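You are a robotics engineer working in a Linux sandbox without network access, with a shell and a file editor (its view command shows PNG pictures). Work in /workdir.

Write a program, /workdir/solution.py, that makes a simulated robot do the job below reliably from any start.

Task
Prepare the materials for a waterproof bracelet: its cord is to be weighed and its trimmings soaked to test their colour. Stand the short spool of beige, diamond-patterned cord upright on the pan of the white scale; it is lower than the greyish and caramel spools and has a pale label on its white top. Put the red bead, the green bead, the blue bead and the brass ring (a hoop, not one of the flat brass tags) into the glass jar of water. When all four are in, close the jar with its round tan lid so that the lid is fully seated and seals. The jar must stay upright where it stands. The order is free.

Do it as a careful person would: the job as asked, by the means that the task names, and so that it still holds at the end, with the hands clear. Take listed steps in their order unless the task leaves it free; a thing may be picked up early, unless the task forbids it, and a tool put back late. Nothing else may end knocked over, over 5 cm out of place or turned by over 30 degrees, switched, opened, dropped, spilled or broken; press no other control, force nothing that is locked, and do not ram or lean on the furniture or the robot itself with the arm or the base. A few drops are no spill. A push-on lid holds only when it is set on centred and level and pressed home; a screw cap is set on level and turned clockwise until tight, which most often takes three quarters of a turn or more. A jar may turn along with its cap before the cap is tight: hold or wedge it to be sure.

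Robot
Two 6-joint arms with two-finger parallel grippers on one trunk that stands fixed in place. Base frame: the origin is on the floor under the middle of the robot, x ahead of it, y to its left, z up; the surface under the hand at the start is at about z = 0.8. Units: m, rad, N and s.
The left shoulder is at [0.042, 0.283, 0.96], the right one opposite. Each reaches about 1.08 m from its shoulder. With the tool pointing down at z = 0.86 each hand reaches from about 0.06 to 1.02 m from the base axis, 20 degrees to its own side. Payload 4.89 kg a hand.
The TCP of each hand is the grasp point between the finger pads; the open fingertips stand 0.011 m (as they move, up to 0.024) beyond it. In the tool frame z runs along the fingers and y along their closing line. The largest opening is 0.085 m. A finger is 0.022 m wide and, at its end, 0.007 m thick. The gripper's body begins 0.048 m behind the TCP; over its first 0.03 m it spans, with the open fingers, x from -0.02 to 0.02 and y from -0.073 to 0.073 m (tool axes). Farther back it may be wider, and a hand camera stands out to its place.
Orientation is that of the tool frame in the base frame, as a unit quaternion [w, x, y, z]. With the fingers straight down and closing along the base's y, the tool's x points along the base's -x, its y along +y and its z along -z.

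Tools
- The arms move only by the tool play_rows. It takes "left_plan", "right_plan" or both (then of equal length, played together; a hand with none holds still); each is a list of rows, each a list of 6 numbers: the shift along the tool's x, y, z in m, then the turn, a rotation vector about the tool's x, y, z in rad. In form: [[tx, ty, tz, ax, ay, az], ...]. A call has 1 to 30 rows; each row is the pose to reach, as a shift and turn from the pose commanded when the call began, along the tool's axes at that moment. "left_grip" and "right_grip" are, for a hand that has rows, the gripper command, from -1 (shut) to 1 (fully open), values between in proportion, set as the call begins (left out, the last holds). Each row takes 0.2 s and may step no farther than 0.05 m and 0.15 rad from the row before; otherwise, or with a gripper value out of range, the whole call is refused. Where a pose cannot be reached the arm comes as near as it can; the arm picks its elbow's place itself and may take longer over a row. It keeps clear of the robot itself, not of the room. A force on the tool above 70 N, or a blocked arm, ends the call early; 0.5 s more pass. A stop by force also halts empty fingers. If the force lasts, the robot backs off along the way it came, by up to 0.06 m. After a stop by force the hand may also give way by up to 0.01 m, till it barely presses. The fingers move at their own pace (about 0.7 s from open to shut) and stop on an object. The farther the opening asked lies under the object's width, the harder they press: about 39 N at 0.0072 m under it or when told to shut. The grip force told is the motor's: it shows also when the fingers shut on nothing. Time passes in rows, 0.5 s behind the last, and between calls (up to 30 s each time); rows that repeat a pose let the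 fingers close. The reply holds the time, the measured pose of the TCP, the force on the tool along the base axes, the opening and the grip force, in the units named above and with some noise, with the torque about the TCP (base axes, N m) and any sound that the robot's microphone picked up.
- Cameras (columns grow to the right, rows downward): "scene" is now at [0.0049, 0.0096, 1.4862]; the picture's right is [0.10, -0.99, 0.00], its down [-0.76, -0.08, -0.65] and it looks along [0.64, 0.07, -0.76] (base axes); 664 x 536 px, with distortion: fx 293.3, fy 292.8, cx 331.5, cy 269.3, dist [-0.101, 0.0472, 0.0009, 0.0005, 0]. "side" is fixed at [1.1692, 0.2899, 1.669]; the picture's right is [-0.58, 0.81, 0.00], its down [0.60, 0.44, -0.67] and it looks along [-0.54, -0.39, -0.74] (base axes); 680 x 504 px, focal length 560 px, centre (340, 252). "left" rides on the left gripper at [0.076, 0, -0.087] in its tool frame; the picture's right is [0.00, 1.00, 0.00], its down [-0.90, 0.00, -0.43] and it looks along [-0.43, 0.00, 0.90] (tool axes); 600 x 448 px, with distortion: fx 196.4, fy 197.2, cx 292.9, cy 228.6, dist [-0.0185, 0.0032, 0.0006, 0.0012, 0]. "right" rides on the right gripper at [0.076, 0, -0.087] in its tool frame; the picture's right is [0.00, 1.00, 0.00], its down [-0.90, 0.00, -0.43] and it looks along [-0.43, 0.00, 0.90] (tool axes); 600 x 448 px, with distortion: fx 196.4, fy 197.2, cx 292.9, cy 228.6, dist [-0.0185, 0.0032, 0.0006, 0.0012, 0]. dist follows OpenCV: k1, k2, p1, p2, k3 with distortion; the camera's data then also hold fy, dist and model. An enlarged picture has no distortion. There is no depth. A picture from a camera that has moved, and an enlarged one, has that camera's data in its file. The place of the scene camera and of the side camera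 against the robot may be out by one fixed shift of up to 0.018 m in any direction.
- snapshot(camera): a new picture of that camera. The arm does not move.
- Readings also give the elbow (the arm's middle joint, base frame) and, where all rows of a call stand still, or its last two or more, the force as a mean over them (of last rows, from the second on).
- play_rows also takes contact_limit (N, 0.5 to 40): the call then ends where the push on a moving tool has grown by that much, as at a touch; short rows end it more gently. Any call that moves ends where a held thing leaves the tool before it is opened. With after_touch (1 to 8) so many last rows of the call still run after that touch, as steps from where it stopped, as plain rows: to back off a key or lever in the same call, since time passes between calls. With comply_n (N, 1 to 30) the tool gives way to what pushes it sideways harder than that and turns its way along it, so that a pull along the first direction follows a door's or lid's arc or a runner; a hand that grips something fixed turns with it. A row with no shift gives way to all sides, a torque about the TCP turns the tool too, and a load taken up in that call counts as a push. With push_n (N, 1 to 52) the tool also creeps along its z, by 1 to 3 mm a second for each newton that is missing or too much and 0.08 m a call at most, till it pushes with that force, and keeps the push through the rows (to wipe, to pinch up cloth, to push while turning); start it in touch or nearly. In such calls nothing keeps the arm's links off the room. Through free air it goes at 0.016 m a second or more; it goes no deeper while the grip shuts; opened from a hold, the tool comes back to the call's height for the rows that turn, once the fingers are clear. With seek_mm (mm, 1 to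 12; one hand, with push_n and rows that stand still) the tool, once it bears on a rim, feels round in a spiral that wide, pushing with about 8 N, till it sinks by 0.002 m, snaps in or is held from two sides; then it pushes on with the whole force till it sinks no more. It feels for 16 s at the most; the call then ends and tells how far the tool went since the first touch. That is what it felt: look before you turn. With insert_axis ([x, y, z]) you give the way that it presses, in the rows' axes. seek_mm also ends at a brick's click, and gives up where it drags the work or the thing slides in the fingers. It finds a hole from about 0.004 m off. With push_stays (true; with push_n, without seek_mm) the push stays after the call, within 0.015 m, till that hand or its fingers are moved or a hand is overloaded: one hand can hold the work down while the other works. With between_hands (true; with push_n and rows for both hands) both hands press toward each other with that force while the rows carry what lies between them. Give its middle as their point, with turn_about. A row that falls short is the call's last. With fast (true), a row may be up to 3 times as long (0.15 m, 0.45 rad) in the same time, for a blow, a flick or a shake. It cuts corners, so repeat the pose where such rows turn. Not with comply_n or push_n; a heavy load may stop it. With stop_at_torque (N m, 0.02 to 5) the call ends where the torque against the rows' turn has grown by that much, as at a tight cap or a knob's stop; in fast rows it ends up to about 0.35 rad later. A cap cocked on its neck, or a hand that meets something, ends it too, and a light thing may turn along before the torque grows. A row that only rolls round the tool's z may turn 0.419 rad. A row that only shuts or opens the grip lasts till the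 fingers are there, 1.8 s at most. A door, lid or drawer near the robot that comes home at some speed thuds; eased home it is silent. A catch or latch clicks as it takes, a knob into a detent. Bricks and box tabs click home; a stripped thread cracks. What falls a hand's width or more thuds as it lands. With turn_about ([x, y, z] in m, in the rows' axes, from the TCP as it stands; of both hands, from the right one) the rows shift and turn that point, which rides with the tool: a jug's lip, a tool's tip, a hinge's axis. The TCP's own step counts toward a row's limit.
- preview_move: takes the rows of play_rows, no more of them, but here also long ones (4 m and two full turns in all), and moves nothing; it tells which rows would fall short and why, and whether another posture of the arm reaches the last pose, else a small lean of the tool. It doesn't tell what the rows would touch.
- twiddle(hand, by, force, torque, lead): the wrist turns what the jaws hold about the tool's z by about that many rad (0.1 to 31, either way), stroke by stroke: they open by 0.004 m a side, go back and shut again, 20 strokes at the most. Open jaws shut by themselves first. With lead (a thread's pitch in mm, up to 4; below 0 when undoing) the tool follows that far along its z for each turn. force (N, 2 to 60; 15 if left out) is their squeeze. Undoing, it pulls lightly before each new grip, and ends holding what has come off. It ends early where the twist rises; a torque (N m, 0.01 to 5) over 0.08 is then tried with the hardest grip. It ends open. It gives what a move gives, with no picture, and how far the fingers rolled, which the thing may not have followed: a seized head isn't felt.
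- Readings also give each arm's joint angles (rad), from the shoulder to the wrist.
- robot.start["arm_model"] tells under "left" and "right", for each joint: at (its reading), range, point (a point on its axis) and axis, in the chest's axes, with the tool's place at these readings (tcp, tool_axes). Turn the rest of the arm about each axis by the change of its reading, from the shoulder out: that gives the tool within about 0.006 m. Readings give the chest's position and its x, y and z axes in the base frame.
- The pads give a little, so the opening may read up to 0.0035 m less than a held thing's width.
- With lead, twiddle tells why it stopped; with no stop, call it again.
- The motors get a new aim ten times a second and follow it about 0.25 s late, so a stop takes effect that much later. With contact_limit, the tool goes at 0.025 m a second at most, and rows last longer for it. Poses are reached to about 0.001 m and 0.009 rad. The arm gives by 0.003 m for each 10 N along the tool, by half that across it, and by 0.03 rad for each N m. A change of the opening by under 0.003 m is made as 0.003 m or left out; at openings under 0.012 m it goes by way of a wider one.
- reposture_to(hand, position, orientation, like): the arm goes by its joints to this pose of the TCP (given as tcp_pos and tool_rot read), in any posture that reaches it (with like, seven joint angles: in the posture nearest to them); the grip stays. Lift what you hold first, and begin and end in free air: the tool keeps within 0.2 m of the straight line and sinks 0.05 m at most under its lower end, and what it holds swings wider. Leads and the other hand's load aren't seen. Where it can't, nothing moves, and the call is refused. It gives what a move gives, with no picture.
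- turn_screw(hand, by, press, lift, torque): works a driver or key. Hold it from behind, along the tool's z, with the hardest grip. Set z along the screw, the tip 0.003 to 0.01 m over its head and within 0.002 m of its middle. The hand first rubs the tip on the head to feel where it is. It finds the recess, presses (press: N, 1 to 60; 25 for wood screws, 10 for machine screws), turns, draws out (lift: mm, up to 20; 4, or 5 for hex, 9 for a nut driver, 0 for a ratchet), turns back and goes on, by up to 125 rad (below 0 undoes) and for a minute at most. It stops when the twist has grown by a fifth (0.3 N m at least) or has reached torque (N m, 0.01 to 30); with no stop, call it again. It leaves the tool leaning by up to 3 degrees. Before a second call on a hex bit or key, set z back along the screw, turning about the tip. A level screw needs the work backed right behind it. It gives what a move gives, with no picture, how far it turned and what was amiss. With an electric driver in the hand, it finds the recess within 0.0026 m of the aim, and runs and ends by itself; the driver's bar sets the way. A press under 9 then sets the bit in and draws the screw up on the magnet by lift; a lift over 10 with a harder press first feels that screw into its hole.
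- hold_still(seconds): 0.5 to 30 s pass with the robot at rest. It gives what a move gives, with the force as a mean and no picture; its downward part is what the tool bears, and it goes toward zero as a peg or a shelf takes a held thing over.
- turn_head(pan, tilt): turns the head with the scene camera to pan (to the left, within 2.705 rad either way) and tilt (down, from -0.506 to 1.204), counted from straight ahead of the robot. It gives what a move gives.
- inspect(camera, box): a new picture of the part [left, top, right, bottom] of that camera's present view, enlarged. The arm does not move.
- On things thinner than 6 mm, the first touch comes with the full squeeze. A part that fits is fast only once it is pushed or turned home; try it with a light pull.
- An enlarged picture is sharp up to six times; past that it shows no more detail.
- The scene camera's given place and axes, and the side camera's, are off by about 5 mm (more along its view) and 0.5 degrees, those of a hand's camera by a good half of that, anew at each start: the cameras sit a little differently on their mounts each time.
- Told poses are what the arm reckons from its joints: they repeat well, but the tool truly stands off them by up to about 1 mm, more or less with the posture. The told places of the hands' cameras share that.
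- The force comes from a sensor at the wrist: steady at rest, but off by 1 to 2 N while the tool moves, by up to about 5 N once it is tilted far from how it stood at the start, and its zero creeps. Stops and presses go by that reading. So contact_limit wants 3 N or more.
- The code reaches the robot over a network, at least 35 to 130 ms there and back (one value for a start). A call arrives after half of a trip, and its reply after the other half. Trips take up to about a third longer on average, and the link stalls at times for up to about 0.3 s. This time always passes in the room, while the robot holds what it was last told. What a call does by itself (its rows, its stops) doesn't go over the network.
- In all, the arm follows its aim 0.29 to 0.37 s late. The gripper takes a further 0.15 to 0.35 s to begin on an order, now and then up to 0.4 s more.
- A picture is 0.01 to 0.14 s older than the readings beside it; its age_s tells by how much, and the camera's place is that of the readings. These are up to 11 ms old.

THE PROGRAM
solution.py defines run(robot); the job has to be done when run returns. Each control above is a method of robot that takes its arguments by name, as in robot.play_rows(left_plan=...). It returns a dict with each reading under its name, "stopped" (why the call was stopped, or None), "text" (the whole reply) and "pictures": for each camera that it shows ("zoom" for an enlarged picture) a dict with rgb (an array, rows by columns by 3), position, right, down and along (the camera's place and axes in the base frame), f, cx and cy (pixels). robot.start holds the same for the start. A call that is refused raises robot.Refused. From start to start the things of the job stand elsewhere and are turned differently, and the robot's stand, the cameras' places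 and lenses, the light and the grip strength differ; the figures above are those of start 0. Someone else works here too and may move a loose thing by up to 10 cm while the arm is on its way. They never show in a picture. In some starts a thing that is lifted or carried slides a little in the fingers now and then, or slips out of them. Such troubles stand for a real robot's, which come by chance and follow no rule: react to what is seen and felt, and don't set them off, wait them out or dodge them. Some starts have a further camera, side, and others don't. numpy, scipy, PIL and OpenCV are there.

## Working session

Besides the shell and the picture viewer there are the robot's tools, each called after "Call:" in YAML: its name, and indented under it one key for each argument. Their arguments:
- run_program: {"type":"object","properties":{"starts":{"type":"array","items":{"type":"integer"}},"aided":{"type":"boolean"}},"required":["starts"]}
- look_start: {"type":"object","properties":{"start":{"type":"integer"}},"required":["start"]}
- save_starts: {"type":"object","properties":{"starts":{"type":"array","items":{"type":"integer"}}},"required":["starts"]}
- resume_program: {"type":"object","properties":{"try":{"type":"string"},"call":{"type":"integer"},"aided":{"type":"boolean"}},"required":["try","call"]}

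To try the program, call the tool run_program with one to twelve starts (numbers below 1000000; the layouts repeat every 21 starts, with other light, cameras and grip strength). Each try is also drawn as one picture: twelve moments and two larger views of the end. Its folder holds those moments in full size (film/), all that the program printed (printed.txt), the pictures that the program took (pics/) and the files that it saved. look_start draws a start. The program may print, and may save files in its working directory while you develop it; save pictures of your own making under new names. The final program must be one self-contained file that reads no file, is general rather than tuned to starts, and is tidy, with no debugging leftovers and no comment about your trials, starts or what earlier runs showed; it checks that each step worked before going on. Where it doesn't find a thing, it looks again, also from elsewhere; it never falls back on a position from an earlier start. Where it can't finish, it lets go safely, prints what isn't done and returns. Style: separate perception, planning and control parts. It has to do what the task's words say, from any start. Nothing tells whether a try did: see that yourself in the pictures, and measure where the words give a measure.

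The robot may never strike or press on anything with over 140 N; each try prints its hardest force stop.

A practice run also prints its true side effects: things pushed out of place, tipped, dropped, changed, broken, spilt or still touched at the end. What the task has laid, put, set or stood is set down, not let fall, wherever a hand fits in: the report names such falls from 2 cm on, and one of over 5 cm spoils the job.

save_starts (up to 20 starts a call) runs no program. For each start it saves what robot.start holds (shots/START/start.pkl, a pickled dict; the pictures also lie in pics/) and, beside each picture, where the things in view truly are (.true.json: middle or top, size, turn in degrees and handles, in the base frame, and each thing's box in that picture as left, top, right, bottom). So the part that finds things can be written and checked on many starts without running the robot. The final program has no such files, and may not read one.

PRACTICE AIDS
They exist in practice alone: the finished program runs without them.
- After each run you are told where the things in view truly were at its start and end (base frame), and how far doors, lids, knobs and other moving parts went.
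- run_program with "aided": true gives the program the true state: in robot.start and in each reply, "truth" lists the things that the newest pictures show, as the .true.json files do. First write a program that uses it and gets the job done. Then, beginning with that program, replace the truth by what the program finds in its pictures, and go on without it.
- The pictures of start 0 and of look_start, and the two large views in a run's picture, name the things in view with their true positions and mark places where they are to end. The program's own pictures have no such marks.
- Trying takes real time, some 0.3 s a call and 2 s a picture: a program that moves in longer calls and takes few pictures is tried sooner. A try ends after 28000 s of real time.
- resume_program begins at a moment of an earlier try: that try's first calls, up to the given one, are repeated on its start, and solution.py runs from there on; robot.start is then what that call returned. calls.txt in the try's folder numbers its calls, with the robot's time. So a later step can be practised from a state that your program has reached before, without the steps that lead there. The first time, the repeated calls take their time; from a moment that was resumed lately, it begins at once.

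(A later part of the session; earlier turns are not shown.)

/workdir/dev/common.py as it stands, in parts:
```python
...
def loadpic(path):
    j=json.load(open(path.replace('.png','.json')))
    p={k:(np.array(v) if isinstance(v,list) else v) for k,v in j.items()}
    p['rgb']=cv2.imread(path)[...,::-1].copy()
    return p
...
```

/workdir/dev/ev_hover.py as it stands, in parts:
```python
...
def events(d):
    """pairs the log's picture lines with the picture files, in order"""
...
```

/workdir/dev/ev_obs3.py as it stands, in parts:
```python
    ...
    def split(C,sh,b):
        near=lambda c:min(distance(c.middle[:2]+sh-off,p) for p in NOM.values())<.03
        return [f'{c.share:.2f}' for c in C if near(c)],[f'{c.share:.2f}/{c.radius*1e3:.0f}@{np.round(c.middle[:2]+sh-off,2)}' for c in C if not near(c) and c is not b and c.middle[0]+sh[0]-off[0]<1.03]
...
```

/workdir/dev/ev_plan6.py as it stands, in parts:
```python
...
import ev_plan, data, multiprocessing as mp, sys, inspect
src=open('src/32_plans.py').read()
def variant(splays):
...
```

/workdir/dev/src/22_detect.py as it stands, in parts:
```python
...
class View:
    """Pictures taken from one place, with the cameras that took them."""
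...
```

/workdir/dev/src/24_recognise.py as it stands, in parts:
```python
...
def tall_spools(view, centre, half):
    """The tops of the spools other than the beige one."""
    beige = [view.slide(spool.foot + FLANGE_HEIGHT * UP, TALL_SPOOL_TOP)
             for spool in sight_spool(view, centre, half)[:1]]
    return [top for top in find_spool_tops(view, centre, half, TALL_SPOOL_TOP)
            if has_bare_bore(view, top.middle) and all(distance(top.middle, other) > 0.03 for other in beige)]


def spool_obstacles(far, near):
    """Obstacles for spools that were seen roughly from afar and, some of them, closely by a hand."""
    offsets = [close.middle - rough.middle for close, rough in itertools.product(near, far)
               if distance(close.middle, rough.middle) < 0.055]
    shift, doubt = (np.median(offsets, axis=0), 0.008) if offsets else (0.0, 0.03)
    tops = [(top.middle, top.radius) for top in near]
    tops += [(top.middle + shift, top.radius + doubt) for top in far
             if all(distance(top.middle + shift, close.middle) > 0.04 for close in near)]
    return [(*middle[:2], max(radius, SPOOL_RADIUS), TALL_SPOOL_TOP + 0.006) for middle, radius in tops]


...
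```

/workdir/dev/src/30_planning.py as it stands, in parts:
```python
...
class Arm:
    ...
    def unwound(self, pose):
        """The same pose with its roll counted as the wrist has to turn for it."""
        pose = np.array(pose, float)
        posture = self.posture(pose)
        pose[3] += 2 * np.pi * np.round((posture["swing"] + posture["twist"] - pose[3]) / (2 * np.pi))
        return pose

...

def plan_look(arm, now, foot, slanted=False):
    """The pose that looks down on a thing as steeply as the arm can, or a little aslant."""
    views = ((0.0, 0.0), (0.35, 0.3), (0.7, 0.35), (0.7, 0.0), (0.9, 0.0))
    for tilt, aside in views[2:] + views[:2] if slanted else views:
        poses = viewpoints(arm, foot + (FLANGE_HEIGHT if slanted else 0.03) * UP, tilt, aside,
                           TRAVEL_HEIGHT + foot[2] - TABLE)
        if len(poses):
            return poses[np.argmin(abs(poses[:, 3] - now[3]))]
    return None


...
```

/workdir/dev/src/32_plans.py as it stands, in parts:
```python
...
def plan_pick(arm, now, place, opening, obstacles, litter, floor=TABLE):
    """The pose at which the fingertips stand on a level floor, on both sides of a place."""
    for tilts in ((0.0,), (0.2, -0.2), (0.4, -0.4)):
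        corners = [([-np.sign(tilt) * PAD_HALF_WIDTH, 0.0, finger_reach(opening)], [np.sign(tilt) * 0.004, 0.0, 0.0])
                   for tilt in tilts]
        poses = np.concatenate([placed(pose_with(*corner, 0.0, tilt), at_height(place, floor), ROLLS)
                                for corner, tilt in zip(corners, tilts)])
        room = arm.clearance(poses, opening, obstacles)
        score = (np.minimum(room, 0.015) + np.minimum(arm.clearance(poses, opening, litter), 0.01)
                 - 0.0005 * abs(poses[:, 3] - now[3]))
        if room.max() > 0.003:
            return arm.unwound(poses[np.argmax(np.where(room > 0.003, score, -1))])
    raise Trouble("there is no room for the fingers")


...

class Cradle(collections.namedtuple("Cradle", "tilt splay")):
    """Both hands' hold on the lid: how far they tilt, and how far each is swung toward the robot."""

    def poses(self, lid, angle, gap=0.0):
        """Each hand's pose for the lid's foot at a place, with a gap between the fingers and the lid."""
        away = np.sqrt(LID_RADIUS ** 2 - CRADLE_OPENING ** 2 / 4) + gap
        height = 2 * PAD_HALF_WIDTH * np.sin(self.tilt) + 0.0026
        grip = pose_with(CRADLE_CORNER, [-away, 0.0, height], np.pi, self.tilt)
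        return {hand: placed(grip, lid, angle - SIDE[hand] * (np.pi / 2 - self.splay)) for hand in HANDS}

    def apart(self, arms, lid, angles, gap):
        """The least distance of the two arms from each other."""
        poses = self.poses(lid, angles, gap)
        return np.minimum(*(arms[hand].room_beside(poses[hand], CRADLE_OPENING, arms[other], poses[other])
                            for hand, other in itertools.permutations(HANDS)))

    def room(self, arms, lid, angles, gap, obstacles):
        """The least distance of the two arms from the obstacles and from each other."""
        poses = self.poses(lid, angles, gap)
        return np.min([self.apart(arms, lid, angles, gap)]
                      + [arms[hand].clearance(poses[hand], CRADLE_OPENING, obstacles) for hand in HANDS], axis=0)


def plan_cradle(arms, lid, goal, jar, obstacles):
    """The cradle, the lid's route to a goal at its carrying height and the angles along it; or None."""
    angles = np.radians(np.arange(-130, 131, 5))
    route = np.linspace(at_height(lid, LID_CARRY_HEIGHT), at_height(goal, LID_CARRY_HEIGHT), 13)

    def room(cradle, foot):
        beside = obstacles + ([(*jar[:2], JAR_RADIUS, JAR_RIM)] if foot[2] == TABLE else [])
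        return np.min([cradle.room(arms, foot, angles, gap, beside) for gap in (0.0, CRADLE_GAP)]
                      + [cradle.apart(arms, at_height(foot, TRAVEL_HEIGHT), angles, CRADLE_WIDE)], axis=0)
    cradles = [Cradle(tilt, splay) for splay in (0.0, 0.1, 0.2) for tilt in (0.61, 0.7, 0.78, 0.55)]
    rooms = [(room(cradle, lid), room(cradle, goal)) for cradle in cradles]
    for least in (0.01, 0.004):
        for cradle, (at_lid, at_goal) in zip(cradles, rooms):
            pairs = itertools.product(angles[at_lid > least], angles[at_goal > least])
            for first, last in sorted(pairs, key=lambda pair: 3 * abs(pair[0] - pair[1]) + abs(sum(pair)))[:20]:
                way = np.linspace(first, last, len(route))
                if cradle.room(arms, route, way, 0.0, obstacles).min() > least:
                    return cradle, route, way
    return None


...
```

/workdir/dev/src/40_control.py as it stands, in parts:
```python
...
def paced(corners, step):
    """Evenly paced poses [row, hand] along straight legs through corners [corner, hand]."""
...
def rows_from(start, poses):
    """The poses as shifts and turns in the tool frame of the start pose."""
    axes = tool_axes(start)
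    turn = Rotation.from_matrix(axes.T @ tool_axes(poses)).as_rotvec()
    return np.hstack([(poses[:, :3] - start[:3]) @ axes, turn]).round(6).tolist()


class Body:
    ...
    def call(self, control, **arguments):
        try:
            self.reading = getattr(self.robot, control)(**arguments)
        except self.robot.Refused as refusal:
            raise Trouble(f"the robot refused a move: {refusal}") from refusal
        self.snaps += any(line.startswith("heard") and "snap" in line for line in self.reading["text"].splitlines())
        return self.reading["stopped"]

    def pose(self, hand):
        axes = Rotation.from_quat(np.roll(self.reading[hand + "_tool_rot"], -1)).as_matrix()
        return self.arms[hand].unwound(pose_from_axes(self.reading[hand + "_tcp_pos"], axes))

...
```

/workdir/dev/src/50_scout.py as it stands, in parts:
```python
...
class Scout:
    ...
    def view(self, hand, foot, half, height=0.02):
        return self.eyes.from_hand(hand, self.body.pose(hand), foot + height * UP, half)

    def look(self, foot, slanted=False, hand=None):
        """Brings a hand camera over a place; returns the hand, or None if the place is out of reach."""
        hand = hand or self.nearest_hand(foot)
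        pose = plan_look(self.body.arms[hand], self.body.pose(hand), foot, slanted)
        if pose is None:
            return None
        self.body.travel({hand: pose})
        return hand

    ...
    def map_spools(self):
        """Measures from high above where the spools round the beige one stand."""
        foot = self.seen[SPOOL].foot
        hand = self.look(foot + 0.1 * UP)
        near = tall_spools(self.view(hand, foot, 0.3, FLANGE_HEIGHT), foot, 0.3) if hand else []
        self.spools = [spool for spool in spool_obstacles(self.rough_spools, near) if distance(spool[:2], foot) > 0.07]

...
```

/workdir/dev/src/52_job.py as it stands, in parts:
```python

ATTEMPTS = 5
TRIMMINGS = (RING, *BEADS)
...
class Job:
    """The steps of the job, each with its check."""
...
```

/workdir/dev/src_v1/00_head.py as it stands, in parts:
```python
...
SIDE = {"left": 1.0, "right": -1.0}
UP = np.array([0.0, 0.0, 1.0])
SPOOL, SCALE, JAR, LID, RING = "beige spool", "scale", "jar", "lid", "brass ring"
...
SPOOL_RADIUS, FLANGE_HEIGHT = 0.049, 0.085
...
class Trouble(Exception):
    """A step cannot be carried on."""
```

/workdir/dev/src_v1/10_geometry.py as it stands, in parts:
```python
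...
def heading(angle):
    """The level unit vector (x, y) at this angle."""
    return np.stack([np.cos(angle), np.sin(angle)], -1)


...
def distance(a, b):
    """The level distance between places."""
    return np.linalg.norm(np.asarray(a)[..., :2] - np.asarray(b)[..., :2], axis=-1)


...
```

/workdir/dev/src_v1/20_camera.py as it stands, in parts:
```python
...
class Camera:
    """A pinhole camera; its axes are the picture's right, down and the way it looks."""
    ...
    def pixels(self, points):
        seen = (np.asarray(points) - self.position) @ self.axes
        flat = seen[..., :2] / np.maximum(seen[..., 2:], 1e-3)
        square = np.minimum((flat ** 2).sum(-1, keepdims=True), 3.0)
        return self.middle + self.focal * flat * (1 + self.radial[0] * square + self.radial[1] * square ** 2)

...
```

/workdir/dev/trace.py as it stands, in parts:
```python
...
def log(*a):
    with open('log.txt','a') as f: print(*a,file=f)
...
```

```bash
cd /workdir/runs; awk '/>> close_jar/{c++} c>=1' 025_start140/log.txt | grep -v "picture\|spot(\|^      #" | cut -c1-200 
```

```text
>> close_jar()
   between_hands(jar) -> [0.5705, -0.091, 0.8]
   plan_cradle([0.5498, -0.2311, 0.8], [0.5705, -0.091, 0.9055], [0.5709, -0.0922, 0.8]) -> ((0.5500, 0.2000), <(13, 3)>, <(13,)>)
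   between_hands(lid) -> [0.5498, -0.2304, 0.8]
   plan_cradle([0.5498, -0.2304, 0.8], [0.5705, -0.091, 0.9055], [0.5709, -0.0922, 0.8]) -> ((0.5500, 0.2000), <(13, 3)>, <(13,)>)
>> carry_lid([0.5498, -0.2304, 0.8], [0.5705, -0.091, 0.9055], (0.5500, 0.2000), <(13, 3)>, <(13,)>)
>> cradle_lid((0.5500, 0.2000), [0.5498, -0.2304, 0.8], 0.8727)
   cradle_lid((0.5500, 0.2000), [0.5498, -0.2304, 0.8], 0.8727) -> (-0.0090, function)
>> centre_lid([0.5705, -0.091, 0.9055])
   centre_lid([0.5705, -0.091, 0.9055]) -> None
   carry_lid([0.5498, -0.2304, 0.8], [0.5705, -0.091, 0.9055], (0.5500, 0.2000), <(13, 3)>, <(13,)>) -> None
>> seat_lid()
>> touch_lid()
   plan_pick([0.6466, -0.0907, 1.0962, -0.0, -0.004, 0.0], [0.5745, -0.0863, 0.9055], 0.0000, 0.9305) -> [0.5745, -0.0863, 0.9547, 0.0, 0.0, 0.0]
   touch_lid() -> (right, 0.0084)
   seat_lid() -> False
>> take_lid_off()
   plan_cradle([0.5745, -0.0865, 0.9055], [0.5498, -0.2304, 0.8], [0.5709, -0.0922, 0.8]) -> ((0.5500, 0.2000), <(13, 3)>, <(13,)>)
>> carry_lid([0.5745, -0.0865, 0.9055], [0.5498, -0.2304, 0.8], (0.5500, 0.2000), <(13, 3)>, <(13,)>)
>> cradle_lid((0.5500, 0.2000), [0.5745, -0.0865, 0.9055], 0.9599)
   cradle_lid((0.5500, 0.2000), [0.5745, -0.0865, 0.9055], 0.9599) -> (-0.0090, function)
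>> centre_lid([0.5498, -0.2304, 0.8])
   centre_lid([0.5498, -0.2304, 0.8]) -> None
   carry_lid([0.5745, -0.0865, 0.9055], [0.5498, -0.2304, 0.8], (0.5500, 0.2000), <(13, 3)>, <(13,)>) -> None
   take_lid_off() -> None
   close_jar() -> None
>> lid_is_home()
   lid_is_home() -> False
>> close_jar()
   between_hands(jar) -> [0.5706, -0.0912, 0.8]
   plan_cradle([0.5579, -0.2222, 0.8], [0.5706, -0.0912, 0.9055], [0.5711, -0.0922, 0.8]) -> ((0.6100, 0.2000), <(13, 3)>, <(13,)>)
   between_hands(lid) -> [0.558, -0.2216, 0.8]
   plan_cradle([0.558, -0.2216, 0.8], [0.5706, -0.0912, 0.9055], [0.5711, -0.0922, 0.8]) -> ((0.6100, 0.2000), <(13, 3)>, <(13,)>)
>> carry_lid([0.558, -0.2216, 0.8], [0.5706, -0.0912, 0.9055], (0.6100, 0.2000), <(13, 3)>, <(13,)>)
>> cradle_lid((0.6100, 0.2000), [0.558, -0.2216, 0.8], 0.8727)
   cradle_lid((0.6100, 0.2000), [0.558, -0.2216, 0.8], 0.8727) -> (-0.0090, function)
>> centre_lid([0.5706, -0.0912, 0.9055])
   centre_lid([0.5706, -0.0912, 0.9055]) -> None
   carry_lid([0.558, -0.2216, 0.8], [0.5706, -0.0912, 0.9055], (0.6100, 0.2000), <(13, 3)>, <(13,)>) -> None
>> seat_lid()
>> touch_lid()
   plan_pick([0.6458, -0.0908, 1.0927, 0.0, -0.002, -0.006], [0.5746, -0.0861, 0.9055], 0.0000, 0.9305) -> [0.5746, -0.0861, 0.9547, 0.0, 0.0, 0.0]
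   touch_lid() -> (right, 0.0084)
   seat_lid() -> False
>> take_lid_off()
   plan_cradle([0.5747, -0.0864, 0.9055], [0.558, -0.2216, 0.8], [0.5711, -0.0922, 0.8]) -> ((0.6100, 0.2000), <(13, 3)>, <(13,)>)
>> carry_lid([0.5747, -0.0864, 0.9055], [0.558, -0.2216, 0.8], (0.6100, 0.2000), <(13, 3)>, <(13,)>)
>> cradle_lid((0.6100, 0.2000), [0.5747, -0.0864, 0.9055], 0.9599)
   cradle_lid((0.6100, 0.2000), [0.5747, -0.0864, 0.9055], 0.9599) -> (-0.0090, function)
>> centre_lid([0.558, -0.2216, 0.8])
   centre_lid([0.558, -0.2216, 0.8]) -> None
   carry_lid([0.5747, -0.0864, 0.9055], [0.558, -0.2216, 0.8], (0.6100, 0.2000), <(13, 3)>, <(13,)>) -> None
   take_lid_off() -> None
   close_jar() -> None
>> lid_is_home()
   lid_is_home() -> False
>> close_jar()
   between_hands(jar) -> [0.5712, -0.091, 0.8]
   plan_cradle([0.5663, -0.2134, 0.8], [0.5712, -0.091, 0.9055], [0.5721, -0.0918, 0.8]) -> ((0.7000, 0.0000), <(13, 3)>, <(13,)>)
   between_hands(lid) -> [0.5662, -0.2128, 0.8]
   plan_cradle([0.5662, -0.2128, 0.8], [0.5712, -0.091, 0.9055], [0.5721, -0.0918, 0.8]) -> ((0.7000, 0.0000), <(13, 3)>, <(13,)>)
>> carry_lid([0.5662, -0.2128, 0.8], [0.5712, -0.091, 0.9055], (0.7000, 0.0000), <(13, 3)>, <(13,)>)
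>> cradle_lid((0.7000, 0.0000), [0.5662, -0.2128, 0.8], -1.0472)
   cradle_lid((0.7000, 0.0000), [0.5662, -0.2128, 0.8], -1.0472) -> (-0.0090, function)
>> centre_lid([0.5712, -0.091, 0.9055])
   centre_lid([0.5712, -0.091, 0.9055]) -> None
   carry_lid([0.5662, -0.2128, 0.8], [0.5712, -0.091, 0.9055], (0.7000, 0.0000), <(13, 3)>, <(13,)>) -> None
>> seat_lid()
>> touch_lid()
   plan_pick([0.6448, -0.0905, 1.0949, 0.004, -0.004, -0.002], [0.5715, -0.0921, 0.9055], 0.0000, 0.9305) -> [0.5715, -0.0921, 0.9547, 0.0, 0.0, 0.0]
   touch_lid() -> (right, -0.0001)
   seat_lid() -> True
   close_jar() -> None
>> lid_is_home()
>> touch_lid()
   plan_pick([0.5703, -0.0917, 0.974, 0.004, -0.002, 0.006], [0.5715, -0.0921, 0.9055], 0.0000, 0.9305) -> [0.5715, -0.0921, 0.9547, 0.0, 0.0, 0.0]
   touch_lid() -> (right, -0.0012)
   lid_is_home() -> True
>> spool_is_on_pan()
   spool_is_on_pan() -> True
```

```bash
cd /workdir/runs; grep -v "picture\|^      #" 025_start117/log.txt | cut -c1-330 | grep "spool\|spot(jar\|spot(scale\|spot(lid" | awk 'NR>=12 && NR<=34'; echo; grep -h "spool_obstacles" 024_start117/log.txt | tail -1 | cut -c1-400; grep -h "spot(jar" 024_start117/log.txt | head -2
```

```text
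   spool_obstacles() -> ((1.1142, 0.1978, 0.0503, 0.9190), (1.1641, 0.3056, 0.0490, 0.9190), (1.0424, 0.3646, 0.0490, 0.9190), (1.0905, 0.4574, 0.0490, 0.9190), (1.2262, 0.5450, 0.0490, 0.9190), (0.8451, 0.4618, 0.0580, 0.9190), (0.8360, 0.3156, 0.0544, 0.9190), (0.9461, 0.4775, 0.0573, 0.9190))
>> weigh_spool()
   spot(beige spool, left, [0.9704, 0.2578, 0.8], 0.1200) -> (View, ([0.9704, 0.2574, 0.8], -0.2878))
   spot(beige spool, left, [0.9704, 0.2574, 0.8], 0.0300) -> (View, ([0.9704, 0.2574, 0.8], -0.3033))
!! plan_carry: no arm can bring the spool to the pan
!! weigh_spool: no arm can bring the spool to the pan
>> spool_is_on_pan()
   spot(beige spool, left, [0.9704, 0.2574, 0.8], 0.1200) -> (View, ([0.9703, 0.2573, 0.8], -0.2857))
   spot(beige spool, left, [0.9703, 0.2573, 0.8], 0.0300) -> (View, ([0.9705, 0.2574, 0.8], -0.3065))
   spool_is_on_pan() -> False
>> weigh_spool()
   spot(beige spool, left, [0.9705, 0.2574, 0.8], 0.1200) -> (View, ([0.9703, 0.2573, 0.8], -0.2827))
   spot(beige spool, left, [0.9703, 0.2573, 0.8], 0.0300) -> (View, ([0.9705, 0.2574, 0.8], -0.3049))
!! plan_carry: no arm can bring the spool to the pan
!! weigh_spool: no arm can bring the spool to the pan
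>> spool_is_on_pan()
   spot(beige spool, left, [0.9705, 0.2574, 0.8], 0.1200) -> (View, ([0.9703, 0.2574, 0.8], -0.2878))
   spot(beige spool, left, [0.9703, 0.2574, 0.8], 0.0300) -> (View, ([0.9705, 0.2574, 0.8], -0.3100))
   spool_is_on_pan() -> False
>> weigh_spool()
   spot(beige spool, left, [0.9705, 0.2574, 0.8], 0.1200) -> (View, ([0.9703, 0.2574, 0.8], -0.2883))
   spot(beige spool, left, [0.9703, 0.2574, 0.8], 0.0300) -> (View, ([0.9705, 0.2574, 0.8], -0.3073))
!! plan_carry: no arm can bring the spool to the pan

   spool_obstacles() -> ((1.0432, 0.3656, 0.0490, 0.9190), (0.9684, 0.2603, 0.0490, 0.9190), (1.1658, 0.3060, 0.0490, 0.9190), (1.1151, 0.1976, 0.0508, 0.9190), (0.8271, 0.3170, 0.0490, 0.9190), (1.0921, 0.4633, 0.0490, 0.9190), (0.8478, 0.4634, 0.0495, 0.9190), (1.2302, 0.5513, 0.0490, 0.9190))
   spot(jar, left, [0.914, 0.1584, 0.8], 0.1200) -> (View, ([0.8946, 0.1353, 0.8], 0.0000))
   spot(jar, left, [0.8946, 0.1353, 0.8], 0.0300) -> (View, ([0.8947, 0.1355, 0.8], 0.0000))
```

```bash
cd /workdir/runs; awk '/>> weigh_spool/{c++} c>=6' 025_start117/log.txt | grep -v "picture" | grep "spot(beige\|!!\|plan_carry\|grip=\|left the tool\|contact" | cut -c1-200 | head -40
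```

```text
   spot(beige spool, left, [0.9703, 0.2575, 0.8], 0.1200) -> (View, ([0.9703, 0.2575, 0.8], -0.3096))
   spot(beige spool, left, [0.9703, 0.2575, 0.8], 0.0300) -> (View, ([0.9703, 0.2575, 0.8], -0.3017))
   plan_carry([0.9703, 0.2575, 0.8], -0.3017) -> (left, [-0.0049, -0.032, 0.1027, 3.0977, 0.7014, 0.0997], <(41, 3)>, <(41,)>)
      #266 t=453.0 play left_grip=0.22 l5:[0.9384,0.2485,0.9902,1.9467,0.3742,-0.6003] F[-0.7,1.1,0.9] w0.0521 
   spot(beige spool, left, [0.9703, 0.2575, 0.8], 0.0300) -> (View, ([0.9699, 0.2579, 0.8], -0.3144))
      #272 t=459.9 play contact_limit=3.00 l7:[0.9394,0.2488,0.9033,1.9455,0.3774,-0.603] F[-0.4,0.5,1.0] w0.0521 
      #275 t=464.1 play left_grip=-0.30 l5:[0.9393,0.2489,0.9042,1.9443,0.3817,-0.6042] F[-0.4,0.1,3.8] w0.042 
      #276 t=466.2 play  l8:[0.9388,0.2498,0.9326,1.9455,0.3774,-0.603] F[-0.6,0.7,0.4] w0.03 stopped in row 8 (left hand): the held thing left the tool; the commanded pose is now the measured one
      #277 t=468.3 play left_grip=0.22 l5:[0.9388,0.2498,0.9326,1.9455,0.3774,-0.603] F[-0.7,0.6,0.5] w0.0524 
!! weigh_spool: stopped in row 8 (left hand): the held thing left the tool; the commanded pose is now the measured one
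   spot(beige spool, left, [0.9703, 0.2575, 0.8], 0.1200) -> (View, ([0.962, 0.2533, 0.8], -0.1599))
   spot(beige spool, left, [0.962, 0.2533, 0.8], 0.0300) -> (View, ([0.9623, 0.2535, 0.8], -0.1913))
   spot(beige spool, left, [0.9623, 0.2535, 0.8], 0.1200) -> (View, ([0.9622, 0.2535, 0.8], -0.1544))
   spot(beige spool, left, [0.9622, 0.2535, 0.8], 0.0300) -> (View, ([0.9623, 0.2535, 0.8], -0.1860))
   plan_carry([0.9623, 0.2535, 0.8], -0.1860) -> (left, [-0.0049, -0.032, 0.1027, 3.0977, 0.7014, 0.0997], <(41, 3)>, <(41,)>)
      #286 t=478.2 play left_grip=0.22 l5:[0.9311,0.2441,0.9899,1.962,0.3823,-0.5925] F[-0.9,0.7,1.0] w0.0521 
   spot(beige spool, left, [0.9623, 0.2535, 0.8], 0.0300) -> (View, ([0.9624, 0.2537, 0.8], -0.1854))
      #292 t=485.2 play contact_limit=3.00 l7:[0.9312,0.2442,0.903,1.9591,0.3827,-0.5916] F[-0.7,0.4,1.0] w0.0521 
      #293 t=487.4 play left_grip=-0.30 l5:[0.9313,0.2446,0.904,1.9674,0.3915,-0.5991] F[-0.2,0.7,4.0] w0.0428 
      #294 t=489.5 play left_grip=0.22 l5:[0.9311,0.2446,0.9023,1.9674,0.3922,-0.5948] F[-0.8,0.8,1.2] w0.0521 
!! weigh_spool: the pinch does not sit on the spool
   spot(beige spool, left, [0.9623, 0.2535, 0.8], 0.1200) -> (View, ([0.9604, 0.2514, 0.8], -0.1656))
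   spot(beige spool, left, [0.9604, 0.2514, 0.8], 0.0300) -> (View, ([0.9604, 0.2515, 0.8], -0.1750))
   spot(beige spool, left, [0.9604, 0.2515, 0.8], 0.1200) -> (View, ([0.9603, 0.2515, 0.8], -0.1542))
   spot(beige spool, left, [0.9603, 0.2515, 0.8], 0.0300) -> (View, ([0.9604, 0.2515, 0.8], -0.1730))
   plan_carry([0.9604, 0.2515, 0.8], -0.1730) -> (left, [-0.0049, -0.032, 0.1027, 3.0977, 0.7014, 0.0997], <(41, 3)>, <(41,)>)
      #301 t=496.8 play left_grip=0.22 l5:[0.9295,0.2424,0.9897,1.9839,0.3991,-0.5877] F[-0.6,0.8,1.1] w0.0521 
   spot(beige spool, left, [0.9604, 0.2515, 0.8], 0.0300) -> (View, ([0.9609, 0.2522, 0.8], -0.1785))
      #307 t=503.8 play contact_limit=3.00 l7:[0.9301,0.2417,0.9029,1.9821,0.3912,-0.5881] F[-0.9,0.4,1.2] w0.0521 
      #310 t=507.7 play left_grip=-0.30 l5:[0.9292,0.2416,0.9039,1.978,0.4031,-0.5879] F[-0.4,1.1,3.6] w0.0428 
      #311 t=509.8 play left_grip=0.22 l5:[0.9293,0.2417,0.903,1.981,0.3983,-0.5885] F[-0.8,0.7,1.4] w0.0515 
!! weigh_spool: the pinch does not sit on the spool
   spot(beige spool, left, [0.9604, 0.2515, 0.8], 0.1200) -> (View, ([0.9588, 0.2498, 0.8], -0.1464))
   spot(beige spool, left, [0.9588, 0.2498, 0.8], 0.0300) -> (View, ([0.9589, 0.2498, 0.8], -0.1523))
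   spot(beige spool, left, [0.9589, 0.2498, 0.8], 0.1200) -> (View, ([0.9588, 0.2499, 0.8], -0.1445))
   spot(beige spool, left, [0.9588, 0.2499, 0.8], 0.0300) -> (View, ([0.9589, 0.2498, 0.8], -0.1577))
   plan_carry([0.9589, 0.2498, 0.8], -0.1577) -> (left, [-0.0049, -0.032, 0.1027, 3.0977, 0.7014, 0.0997], <(41, 3)>, <(41,)>)
      #318 t=517.1 play left_grip=0.22 l5:[0.9274,0.2422,0.989,1.8976,0.3428,-0.615] F[-0.5,0.7,0.9] w0.0515 
   spot(beige spool, left, [0.9589, 0.2498, 0.8], 0.0300) -> (View, ([0.9593, 0.2504, 0.8], -0.1518))
      #324 t=524.3 play contact_limit=3.00 l7:[0.9267,0.2426,0.903,1.8934,0.3466,-0.6196] F[-0.6,0.5,1.6] w0.0515 
```

```bash
cd /workdir/runs; awk '/>> soak\(brass/{c++} c>=1 && c<=4' 025_start117/log.txt | grep -v "picture" | grep "spot(brass\|!!\|plan_pick\|grip=-\|left the tool\|contact\|>> soak" | cut -c1-190 | head -44
```

```text
>> soak(brass ring)
   spot(brass ring, left, [0.519, 0.109, 0.8], 0.1200) -> (View, ([0.5093, 0.0923, 0.8], 0.0000))
   spot(brass ring, left, [0.5093, 0.0923, 0.8], 0.0300) -> (View, ([0.5098, 0.0924, 0.8], 0.0000))
   plan_pick([0.4708, 0.1582, 0.9897, 2.0899, -0.0017, 0.001], [0.5098, 0.0924, 0.8], 0.0424) -> [0.5098, 0.0924, 0.8223, 2.0944, 0.0, 0.0]
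      #74 t=105.8 play left_grip=-0.00 l5:[0.4708,0.1582,0.9898,2.0899,-0.0017,0.001] F[-0.1,0.2,-0.2] w0.0423 
   spot(brass ring, left, [0.5098, 0.0924, 0.8], 0.0300) -> (View, ([0.5107, 0.0921, 0.8], 0.0000))
      #79 t=113.0 play contact_limit=3.00 l6:[0.5107,0.0922,0.8281,2.0988,-0.0017,0.001] F[0.3,-0.1,0.2] w0.0423 
      #80 t=114.7 play contact_limit=3.00 l6:[0.5109,0.092,0.8221,2.0988,-0.0017,0.001] F[0.1,0.2,0.6] w0.0428 stopped in row 6 (left hand): the force on the tool changed by as much as was a
      #81 t=116.8 play left_grip=-0.52 l5:[0.5111,0.0919,0.8235,2.0988,0.0,-0.0] F[-0.1,0.7,4.3] w0.0297 
      #82 t=120.8 play  l21:[0.7481,0.1244,0.9892,2.0899,0.0007,-0.0027] F[-0.3,0.0,0.0] w0.0207 heard: thud | stopped in row 15 (left hand): the held thing left the tool; the commanded pose
!! soak: stopped in row 15 (left hand): the held thing left the tool; the commanded pose is now the measured one
>> soak(brass ring)
   spot(brass ring, left, [0.5098, 0.0924, 0.8], 0.1200) -> (View, None)
   spot(brass ring, left, [0.698, 0.107, 0.8], 0.1200) -> (View, ([0.6873, 0.0893, 0.8], 0.0000))
   spot(brass ring, left, [0.6873, 0.0893, 0.8], 0.0300) -> (View, ([0.6874, 0.0886, 0.8], 0.0000))
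   plan_pick([0.7631, 0.09, 0.9901, -0.004, 0.004, 0.004], [0.6874, 0.0886, 0.8], 0.0424) -> [0.6874, 0.0886, 0.8223, 0.0, 0.0, 0.0]
      #97 t=141.2 play left_grip=-0.00 l5:[0.7636,0.0892,0.9906,-0.004,0.004,0.004] F[0.4,0.3,0.1] w0.0428 
   spot(brass ring, left, [0.6874, 0.0886, 0.8], 0.0300) -> (View, ([0.6867, 0.0891, 0.8], 0.0000))
      #101 t=147.6 play contact_limit=3.00 l6:[0.6865,0.0895,0.8283,0.004,0.004,-0.002] F[0.0,0.3,0.3] w0.0423 
      #102 t=149.3 play contact_limit=3.00 l6:[0.6865,0.089,0.822,0.004,0.004,-0.002] F[-0.4,0.3,0.8] w0.0428 stopped in row 6 (left hand): the force on the tool changed by as much as was as
      #103 t=151.4 play left_grip=-0.52 l5:[0.6866,0.0893,0.8237,0.004,0.004,0.0] F[-0.4,0.8,4.5] w0.0297 
      #104 t=153.6 play  l17:[0.6999,0.0938,0.9899,0.004,0.002,-0.002] F[-0.1,0.1,-0.1] w0.0185 heard: thud | stopped in row 9 (left hand): the held thing left the tool; the commanded pose i
!! soak: stopped in row 9 (left hand): the held thing left the tool; the commanded pose is now the measured one
>> soak(brass ring)
   spot(brass ring, left, [0.6874, 0.0886, 0.8], 0.1200) -> (View, ([0.6517, -0.0161, 0.8], 0.0000))
   spot(brass ring, right, [0.6517, -0.0161, 0.8], 0.0300) -> (View, ([0.6522, -0.018, 0.8], 0.0000))
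   plan_pick([0.7268, -0.0157, 0.9892, -0.004, -0.002, 0.0], [0.6522, -0.018, 0.8], 0.0424) -> [0.6522, -0.018, 0.8223, -1.5708, 0.0, 0.0]
      #113 t=171.7 play right_grip=-0.00 r5:[0.7269,-0.016,0.9892,0.0,-0.002,0.002] F[-0.2,0.0,-0.6] w0.042 
   spot(brass ring, right, [0.6522, -0.018, 0.8], 0.0300) -> (View, ([0.6523, -0.0171, 0.8], 0.0000))
      #117 t=180.3 play contact_limit=3.00 r6:[0.6526,-0.0172,0.8291,-1.5708,0.0014,-0.0014] F[0.1,0.1,1.1] w0.042 
      #118 t=182.0 play contact_limit=3.00 r6:[0.6526,-0.0172,0.8221,-1.5708,0.0,-0.0028] F[-0.3,0.2,1.5] w0.0423 stopped in row 6 (right hand): the force on the tool changed by as much as w
      #119 t=184.1 play right_grip=-0.52 r5:[0.6525,-0.017,0.8237,-1.5694,0.0014,-0.0014] F[-0.6,0.7,3.7] w0.03 
      #120 t=188.9 play  r20:[0.8963,0.1393,0.9691,-2.0934,0.3031,0.5222] F[2.1,-0.2,1.1] w0.0199 heard: thud | stopped in row 20 (right hand): the held thing left the tool; the commanded po
!! soak: stopped in row 20 (right hand): the held thing left the tool; the commanded pose is now the measured one
>> soak(red bead)
   plan_pick([0.7978, 0.1812, 0.9899, 1.3938, -0.0015, -0.0013], [0.7843, 0.1063, 0.8], 0.0330) -> [0.7843, 0.1063, 0.8234, 1.0472, 0.0, 0.0]
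      #130 t=206.8 play left_grip=-0.22 l5:[0.7978,0.1812,0.99,1.3938,-0.0015,-0.0013] F[-0.1,0.1,0.1] w0.0336 
      #135 t=214.2 play contact_limit=3.00 l6:[0.7845,0.1051,0.8295,1.0472,0.0017,0.001] F[-0.5,0.2,0.3] w0.0336 
      #136 t=215.9 play contact_limit=3.00 l6:[0.7842,0.1051,0.8233,1.0472,0.0017,0.001] F[-0.6,0.3,0.8] w0.0336 stopped in row 5 (left hand): the force on the tool changed by as much as was
      #138 t=218.9 play left_grip=-0.74 l5:[0.7841,0.1052,0.8254,1.0472,0.0017,0.001] F[-0.4,0.2,-0.2] w0.0196 
      #142 t=227.2 play contact_limit=4.00 l12:[0.895,0.1354,0.9034,1.0472,-0.0005,-0.0072] F[-0.2,0.0,0.1] w0.0196 
      #143 t=229.3 play left_grip=-0.39 l5:[0.8949,0.1354,0.9034,1.0472,-0.0005,-0.0072] F[-0.2,-0.2,0.3] w0.0263 
>> soak(green bead)
   plan_pick([0.7809, 0.5614, 0.9895, 1.3938, 0.0015, 0.0013], [0.7675, 0.487, 0.8], 0.0330) -> [0.7646, 0.488, 0.8259, 2.7925, 0.3759, -0.1368]
```

```bash
cd /workdir/runs; for d in 021_* 024_* 025_*; do awk -v d=$d '/>> soak\(brass/{c=1} />> soak\((red|green|blue)/{c=0} c && /grip=-0.52/{print d, $2, $(NF-2), $(NF-1), $NF}' $d/log.txt; done | cut -c1-140
```

```text
021_start105 t=161.1 r5:[0.4996,-0.1339,0.8234,2.7919,-0.005,-0.0052] F[-0.5,1.3,0.2] w0.0292
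021_start106 t=164.3 r5:[0.5186,-0.0258,0.8236,2.7919,-0.0023,-0.0016] F[0.2,0.4,0.2] w0.0296
021_start107 t=163.4 l5:[0.674,0.0722,0.8238,0.0,0.0,-0.002] F[0.2,-0.2,2.1] w0.0295
021_start108 t=161.8 r5:[0.4052,-0.1641,0.8238,2.7899,0.0023,0.0016] F[0.2,0.4,2.3] w0.0297
021_start109 t=127.8 r5:[0.6136,-0.0136,0.8232,-2.4456,-0.005,-0.0039] F[0.6,0.3,-0.2] w0.03
021_start110 t=178.3 l5:[0.396,0.0554,0.8236,-0.006,-0.002,0.002] F[0.0,-0.7,2.5] w0.0301
021_start111 t=166.7 l5:[0.4828,0.0208,0.8236,-0.0,0.002,0.0] F[-0.5,-1.4,2.1] w0.0293
021_start112 t=174.8 the measured one
021_start112 t=213.6 r5:[0.594,-0.044,0.8236,-1.0455,0.0017,-0.001] F[-0.8,0.3,1.1] w0.0297
021_start113 t=218.4 l5:[0.418,0.2251,0.8236,0.002,0.002,0.0] F[0.1,-0.8,1.3] w0.0292
021_start114 t=164.1 r5:[0.4913,-0.2213,0.8233,-1.2226,-0.0051,-0.0038] F[-0.2,-0.1,1.7] w0.0297
024_start115 t=203.2 r5:[0.3444,-0.1567,0.8238,0.002,-0.0,0.002] F[-0.7,-0.6,4.3] w0.0296
024_start116 t=172.2 r5:[0.6386,-0.0603,0.8236,-1.3966,-0.0013,-0.0015] F[0.5,0.6,2.9] w0.0292
024_start117 t=233.5 l5:[0.5085,0.0927,0.8237,0.004,-0.002,-0.0] F[-0.9,-0.7,3.3] w0.0297
024_start118 t=166.3 r5:[0.4803,-0.1255,0.8234,2.7939,0.0,-0.0] F[-0.6,0.7,3.0] w0.0301
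024_start119 t=161.8 r5:[0.6756,-0.1782,0.8231,-1.7437,-0.0028,0.0002] F[0.6,-0.7,3.3] w0.029
024_start120 t=168.4 r5:[0.4073,-0.0895,0.8236,3.3178,0.0,0.0] F[-1.4,-0.6,5.6] w0.0295
024_start121 t=164.4 l5:[0.4128,0.0014,0.8231,-0.002,-0.002,0.0] F[0.4,0.5,3.2] w0.0301
024_start122 t=158.5 r5:[0.6027,-0.1007,0.8233,-2.2743,-0.0038,-0.0062] F[-0.6,-0.5,4.1] w0.0296
024_start123 t=271.9 r5:[0.4131,-0.3063,0.8233,2.4437,0.0012,-0.0026] F[0.2,0.3,3.2] w0.0291
024_start124 t=194.6 r5:[0.521,-0.1108,0.8233,2.7919,-0.002,0.0003] F[-1.2,-0.2,3.4] w0.0295
024_start125 t=160.5 r5:[0.5448,-0.0853,0.8233,-1.5694,-0.0014,0.0014] F[-0.6,-0.4,4.0] w0.0293
025_start117 t=116.8 l5:[0.5111,0.0919,0.8235,2.0988,0.0,-0.0] F[-0.1,0.7,4.3] w0.0297
025_start117 t=151.4 l5:[0.6866,0.0893,0.8237,0.004,0.004,0.0] F[-0.4,0.8,4.5] w0.0297
025_start117 t=184.1 r5:[0.6525,-0.017,0.8237,-1.5694,0.0014,-0.0014] F[-0.6,0.7,3.7] w0.03
025_start119 t=161.1 r5:[0.6752,-0.1778,0.823,-1.7449,0.0002,0.0028] F[-0.8,-0.8,3.7] w0.029
025_start140 t=162.4 r5:[0.6764,-0.1787,0.8235,-1.7506,0.0028,-0.0003] F[0.2,0.0,3.8] w0.0296
```

```bash
cd /workdir/runs; grep -h -B3 -A9 "^!! soak: stopped" 024_start12[01]/log.txt | grep -v picture | cut -c1-170 | grep "spot(.* bead\|left the tool\|grip=" ; grep -h "spot(red\|spot(green" 024_start12[01]/log.txt | cut -c1-130 | uniq | head -24
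```

```text
      #110 t=209.8 play left_grip=-0.74 l5:[0.428,0.0944,0.8255,-0.0,0.002,0.0] F[0.3,-0.4,-0.4] w0.0196 
      #111 t=212.4 play  l19:[0.4758,0.0692,0.9898,0.002,-0.006,0.002] F[0.0,-0.4,-0.2] w0.0108 heard: thud | stopped in row 10 (left hand): the held thing left the tool;
!! soak: stopped in row 10 (left hand): the held thing left the tool; the commanded pose is now the measured one
      #159 t=297.3 play left_grip=-0.74 l5:[0.4471,0.3864,0.8251,-0.004,-0.002,0.006] F[0.2,-0.7,-1.6] w0.0195 
      #160 t=298.8 play  l21:[0.4468,0.3863,0.9441,-0.004,0.008,0.008] F[0.0,0.8,-0.7] w0.0109 stopped in row 5 (left hand): the held thing left the tool; the commanded p
!! soak: stopped in row 5 (left hand): the held thing left the tool; the commanded pose is now the measured one
   spot(red bead, left, [0.4216, 0.0919, 0.8], 0.1200) -> (View, ([0.4282, 0.0946, 0.8], 0.0000))
   spot(red bead, left, [0.4282, 0.0946, 0.8], 0.0300) -> (View, ([0.4282, 0.0946, 0.8], 0.0000))
   spot(red bead, left, [0.4282, 0.0946, 0.8], 0.0300) -> (View, ([0.428, 0.0944, 0.8], 0.0000))
   spot(red bead, left, [0.4282, 0.0946, 0.8], 0.1200) -> (View, ([0.4233, 0.063, 0.8], 0.0000))
   spot(red bead, left, [0.4233, 0.063, 0.8], 0.0300) -> (View, ([0.4234, 0.0627, 0.8], 0.0000))
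   spot(red bead, left, [0.4234, 0.0627, 0.8], 0.0300) -> (View, ([0.4231, 0.0626, 0.8], 0.0000))
   spot(green bead, left, [0.5191, 0.1459, 0.8], 0.1200) -> (View, ([0.5236, 0.1476, 0.8], 0.0000))
   spot(green bead, left, [0.5236, 0.1476, 0.8], 0.0300) -> (View, ([0.5233, 0.1474, 0.8], 0.0000))
   spot(green bead, left, [0.5233, 0.1474, 0.8], 0.0300) -> (View, ([0.5231, 0.1474, 0.8], 0.0000))
   spot(red bead, left, [0.5503, 0.2521, 0.8], 0.1200) -> (View, ([0.5416, 0.2303, 0.8], 0.0000))
   spot(red bead, left, [0.5416, 0.2303, 0.8], 0.0300) -> (View, ([0.5421, 0.2299, 0.8], 0.0000))
   spot(red bead, left, [0.5421, 0.2299, 0.8], 0.0300) -> (View, ([0.5421, 0.2298, 0.8], 0.0000))
   spot(green bead, left, [0.5463, 0.4004, 0.8], 0.1200) -> (View, ([0.5345, 0.3723, 0.8], 0.0000))
   spot(green bead, left, [0.5345, 0.3723, 0.8], 0.0300) -> (View, ([0.5345, 0.3722, 0.8], 0.0000))
   spot(green bead, left, [0.5345, 0.3722, 0.8], 0.0300) -> (View, ([0.535, 0.3718, 0.8], 0.0000))
   spot(green bead, left, [0.5345, 0.3722, 0.8], 0.1200) -> (View, ([0.4462, 0.3867, 0.8], 0.0000))
   spot(green bead, left, [0.4462, 0.3867, 0.8], 0.0300) -> (View, ([0.4463, 0.3865, 0.8], 0.0000))
   spot(green bead, left, [0.4463, 0.3865, 0.8], 0.0300) -> (View, ([0.4468, 0.386, 0.8], 0.0000))
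   spot(green bead, left, [0.4463, 0.3865, 0.8], 0.1200) -> (View, ([0.5114, 0.3848, 0.8], 0.0000))
   spot(green bead, left, [0.5114, 0.3848, 0.8], 0.0300) -> (View, ([0.5109, 0.3849, 0.8], 0.0000))
   spot(green bead, left, [0.5109, 0.3849, 0.8], 0.0300) -> (View, ([0.5114, 0.3845, 0.8], 0.0000))
```

```bash
cd /workdir/dev; cat > ev_map.py <<'E'
from ev_hover import *
def mapview(d):
    L=open(d+'/log.txt').read().split('\n'); F=[f for f in sorted(glob.glob(d+'/pics/*.png'),key=lambda f:int(f.split('/')[-1].split('_')[0])) if '/000_' not in f]
    k=0;out=[]
    for i,l in enumerate(L):
        if ' picture ' in l:
            k+=1
            if 'spool_obstacles' in L[i+1] and 'scene' not in l: out.append((F[k-1],L[i-1]))
    return out
tiles=[]
for d in sys.argv[1:]:
    f,l=mapview('/workdir/runs/'+d)[0]; p=loadpic(f); v=View([p],[Camera(p)]); img=p['rgb'].copy(); print(l[:100])
    foot=np.array(json.loads(re.search(r'\[.*?\]',[e for e in events('/workdir/runs/'+d) if e['name']==SPOOL][1]['result'])[0]))
    for t in tall_spools(v,foot,0.3):
        ring=t.middle+np.c_[t.radius*heading(np.linspace(0,6.3,80)),np.zeros(80)]
        cv2.polylines(img,[v.cameras[0].pixels(ring).astype(np.int32)],True,(0,255,0),2)
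    tiles.append(cv2.resize(img,(560,420)))
cv2.imwrite('/tmp/a.png',np.hstack(tiles)[...,::-1])
E
python3 ev_map.py 025_start117 024_start122
```

```text
      #47 t=91.3 play  l10:[0.9436,0.3052,1.0903,2.1015,0.1773,-0.3055] F[0.2,0.4,0.0] w0.0851 
      #46 t=90.3 play  l7:[0.9392,0.0996,1.0899,1.9248,0.2513,-0.6502] F[1.4,0.8,0.9] w0.0853 
```

View /tmp/a.png

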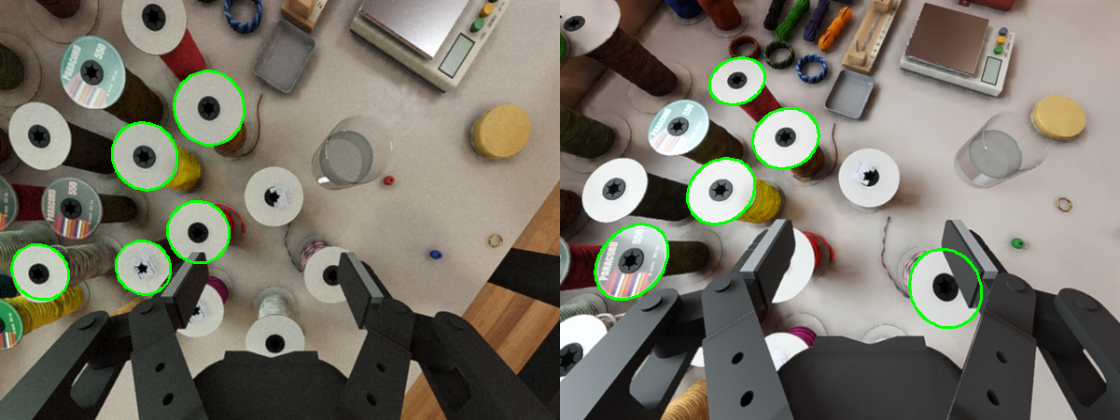

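```bash
cd /workdir/dev && python3 - <<'E'
def rep(p,a,b):
    s=open(p).read(); assert s.count(a)==1,(p,a,s.count(a)); open(p,'w').write(s.replace(a,b))
P='src/32_plans.py'
rep(P,'''class Cradle(collections.namedtuple("Cradle", "tilt splay")):
    """Both hands' hold on the lid: how far they tilt, and how far each is swung toward the robot."""
''','''class Cradle(collections.namedtuple("Cradle", "tilt")):
    """The hold of two tilted hands that face each other across the lid."""
''')
rep(P,"angle - SIDE[hand] * (np.pi / 2 - self.splay))","angle - SIDE[hand] * np.pi / 2)")
rep(P,"[Cradle(tilt, splay) for splay in (0.0, 0.1, 0.2) for tilt in (0.61, 0.7, 0.78, 0.55)]","[Cradle(tilt) for tilt in (0.61, 0.7, 0.78, 0.55)]")
rep(P,"for tilts in ((0.0,), (0.2, -0.2), (0.4, -0.4)):","for tilts in ((0.0,), (0.2, -0.2), (0.4, -0.4), (0.6, -0.6)):")
P='src/30_planning.py'
rep(P,'''def plan_look(arm, now, foot, slanted=False):
    """The pose that looks down on a thing as steeply as the arm can, or a little aslant."""''','''def plan_look(arm, roll, foot, slanted=False):
    """The pose, rolled about so far, that looks down on a thing as steeply as the arm can, or a little aslant."""''')
rep(P,'''            return poses[np.argmin(abs(poses[:, 3] - now[3]))]
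    return None''','''            return poses[np.argmin(abs(poses[:, 3] - roll))]
    return None''')
P='src/50_scout.py'
rep(P,'''    def look(self, foot, slanted=False, hand=None):''','''    def look(self, foot, slanted=False, hand=None, roll=None):''')
rep(P,'''        pose = plan_look(self.body.arms[hand], self.body.pose(hand), foot, slanted)
''','''        pose = plan_look(self.body.arms[hand], self.body.pose(hand)[3] if roll is None else roll, foot, slanted)
''')
rep(P,'''        """Measures from high above where the spools round the beige one stand."""
        foot = self.seen[SPOOL].foot
        hand = self.look(foot + 0.1 * UP)
        near = tall_spools(self.view(hand, foot, 0.3, FLANGE_HEIGHT), foot, 0.3) if hand else []
''','''        """Measures where the spools round the beige one stand, from two sides since the fingers hide some."""
        foot, near = self.seen[SPOOL].foot, []
        for roll in (np.pi / 2, -np.pi / 2):
            hand = self.look(foot + 0.1 * UP, roll=roll)
            near += tall_spools(self.view(hand, foot, 0.3, FLANGE_HEIGHT), foot, 0.3) if hand else []
''')
P='src/24_recognise.py'
rep(P,'''    offsets = [close.middle - rough.middle''','''    near = [top for top in near
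            if all(top.share >= other.share or distance(top.middle, other.middle) > 0.04 for other in near)]
    offsets = [close.middle - rough.middle''')
rep('src/52_job.py','ATTEMPTS = 5','ATTEMPTS = 8')
E
cat > inject.py <<'E'


# ---- injected slips
_rng=np.random.default_rng()
_bear=Job.bear
_left=collections.Counter()
def _b(self,hand,way,width,**options):
    body=self.body; name=self._name
    if name!=SPOOL and _left[name]<3:
        _left[name]+=1
        corners=np.array([[body.aim[hand]]+[body.arms[hand].unwound(p) for p in way]]).swapaxes(0,1)
        path=np.concatenate([corners[:1]]+[paced(corners[i:i+2],options['step']) for i in range(len(corners)-1)])
        k=_rng.integers(3,max(4,len(path)-5))
        log('RES inject',name,k,len(path),path[k,0,:3].round(3))
        for a,b,g in ((0,k-2,{}),(k-2,k+4,{hand+'_grip':0.3})):
            for f in range(a,b,21):
                part=path[f:min(f+21,b)+1]
                body.call('play_rows',**{hand+'_plan':rows_from(part[0,0],part[1:,0])},**g)
        body.aim[hand]=body.pose(hand)
        raise Trouble('injected')
    return _bear(self,hand,way,width,**options)
Job.bear=_b
_soak=Job.soak
def _s(self,name): self._name=name; return _soak(self,name)
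Job.soak=_s
Job._name=SPOOL
_ws=Job.weigh_spool
def _w(self): self._name=SPOOL; return _ws(self)
Job.weigh_spool=_w
E
./mk.sh /workdir/dev/trace.py /workdir/dev/inject.py
```

```text
1506 /workdir/solution.py
```

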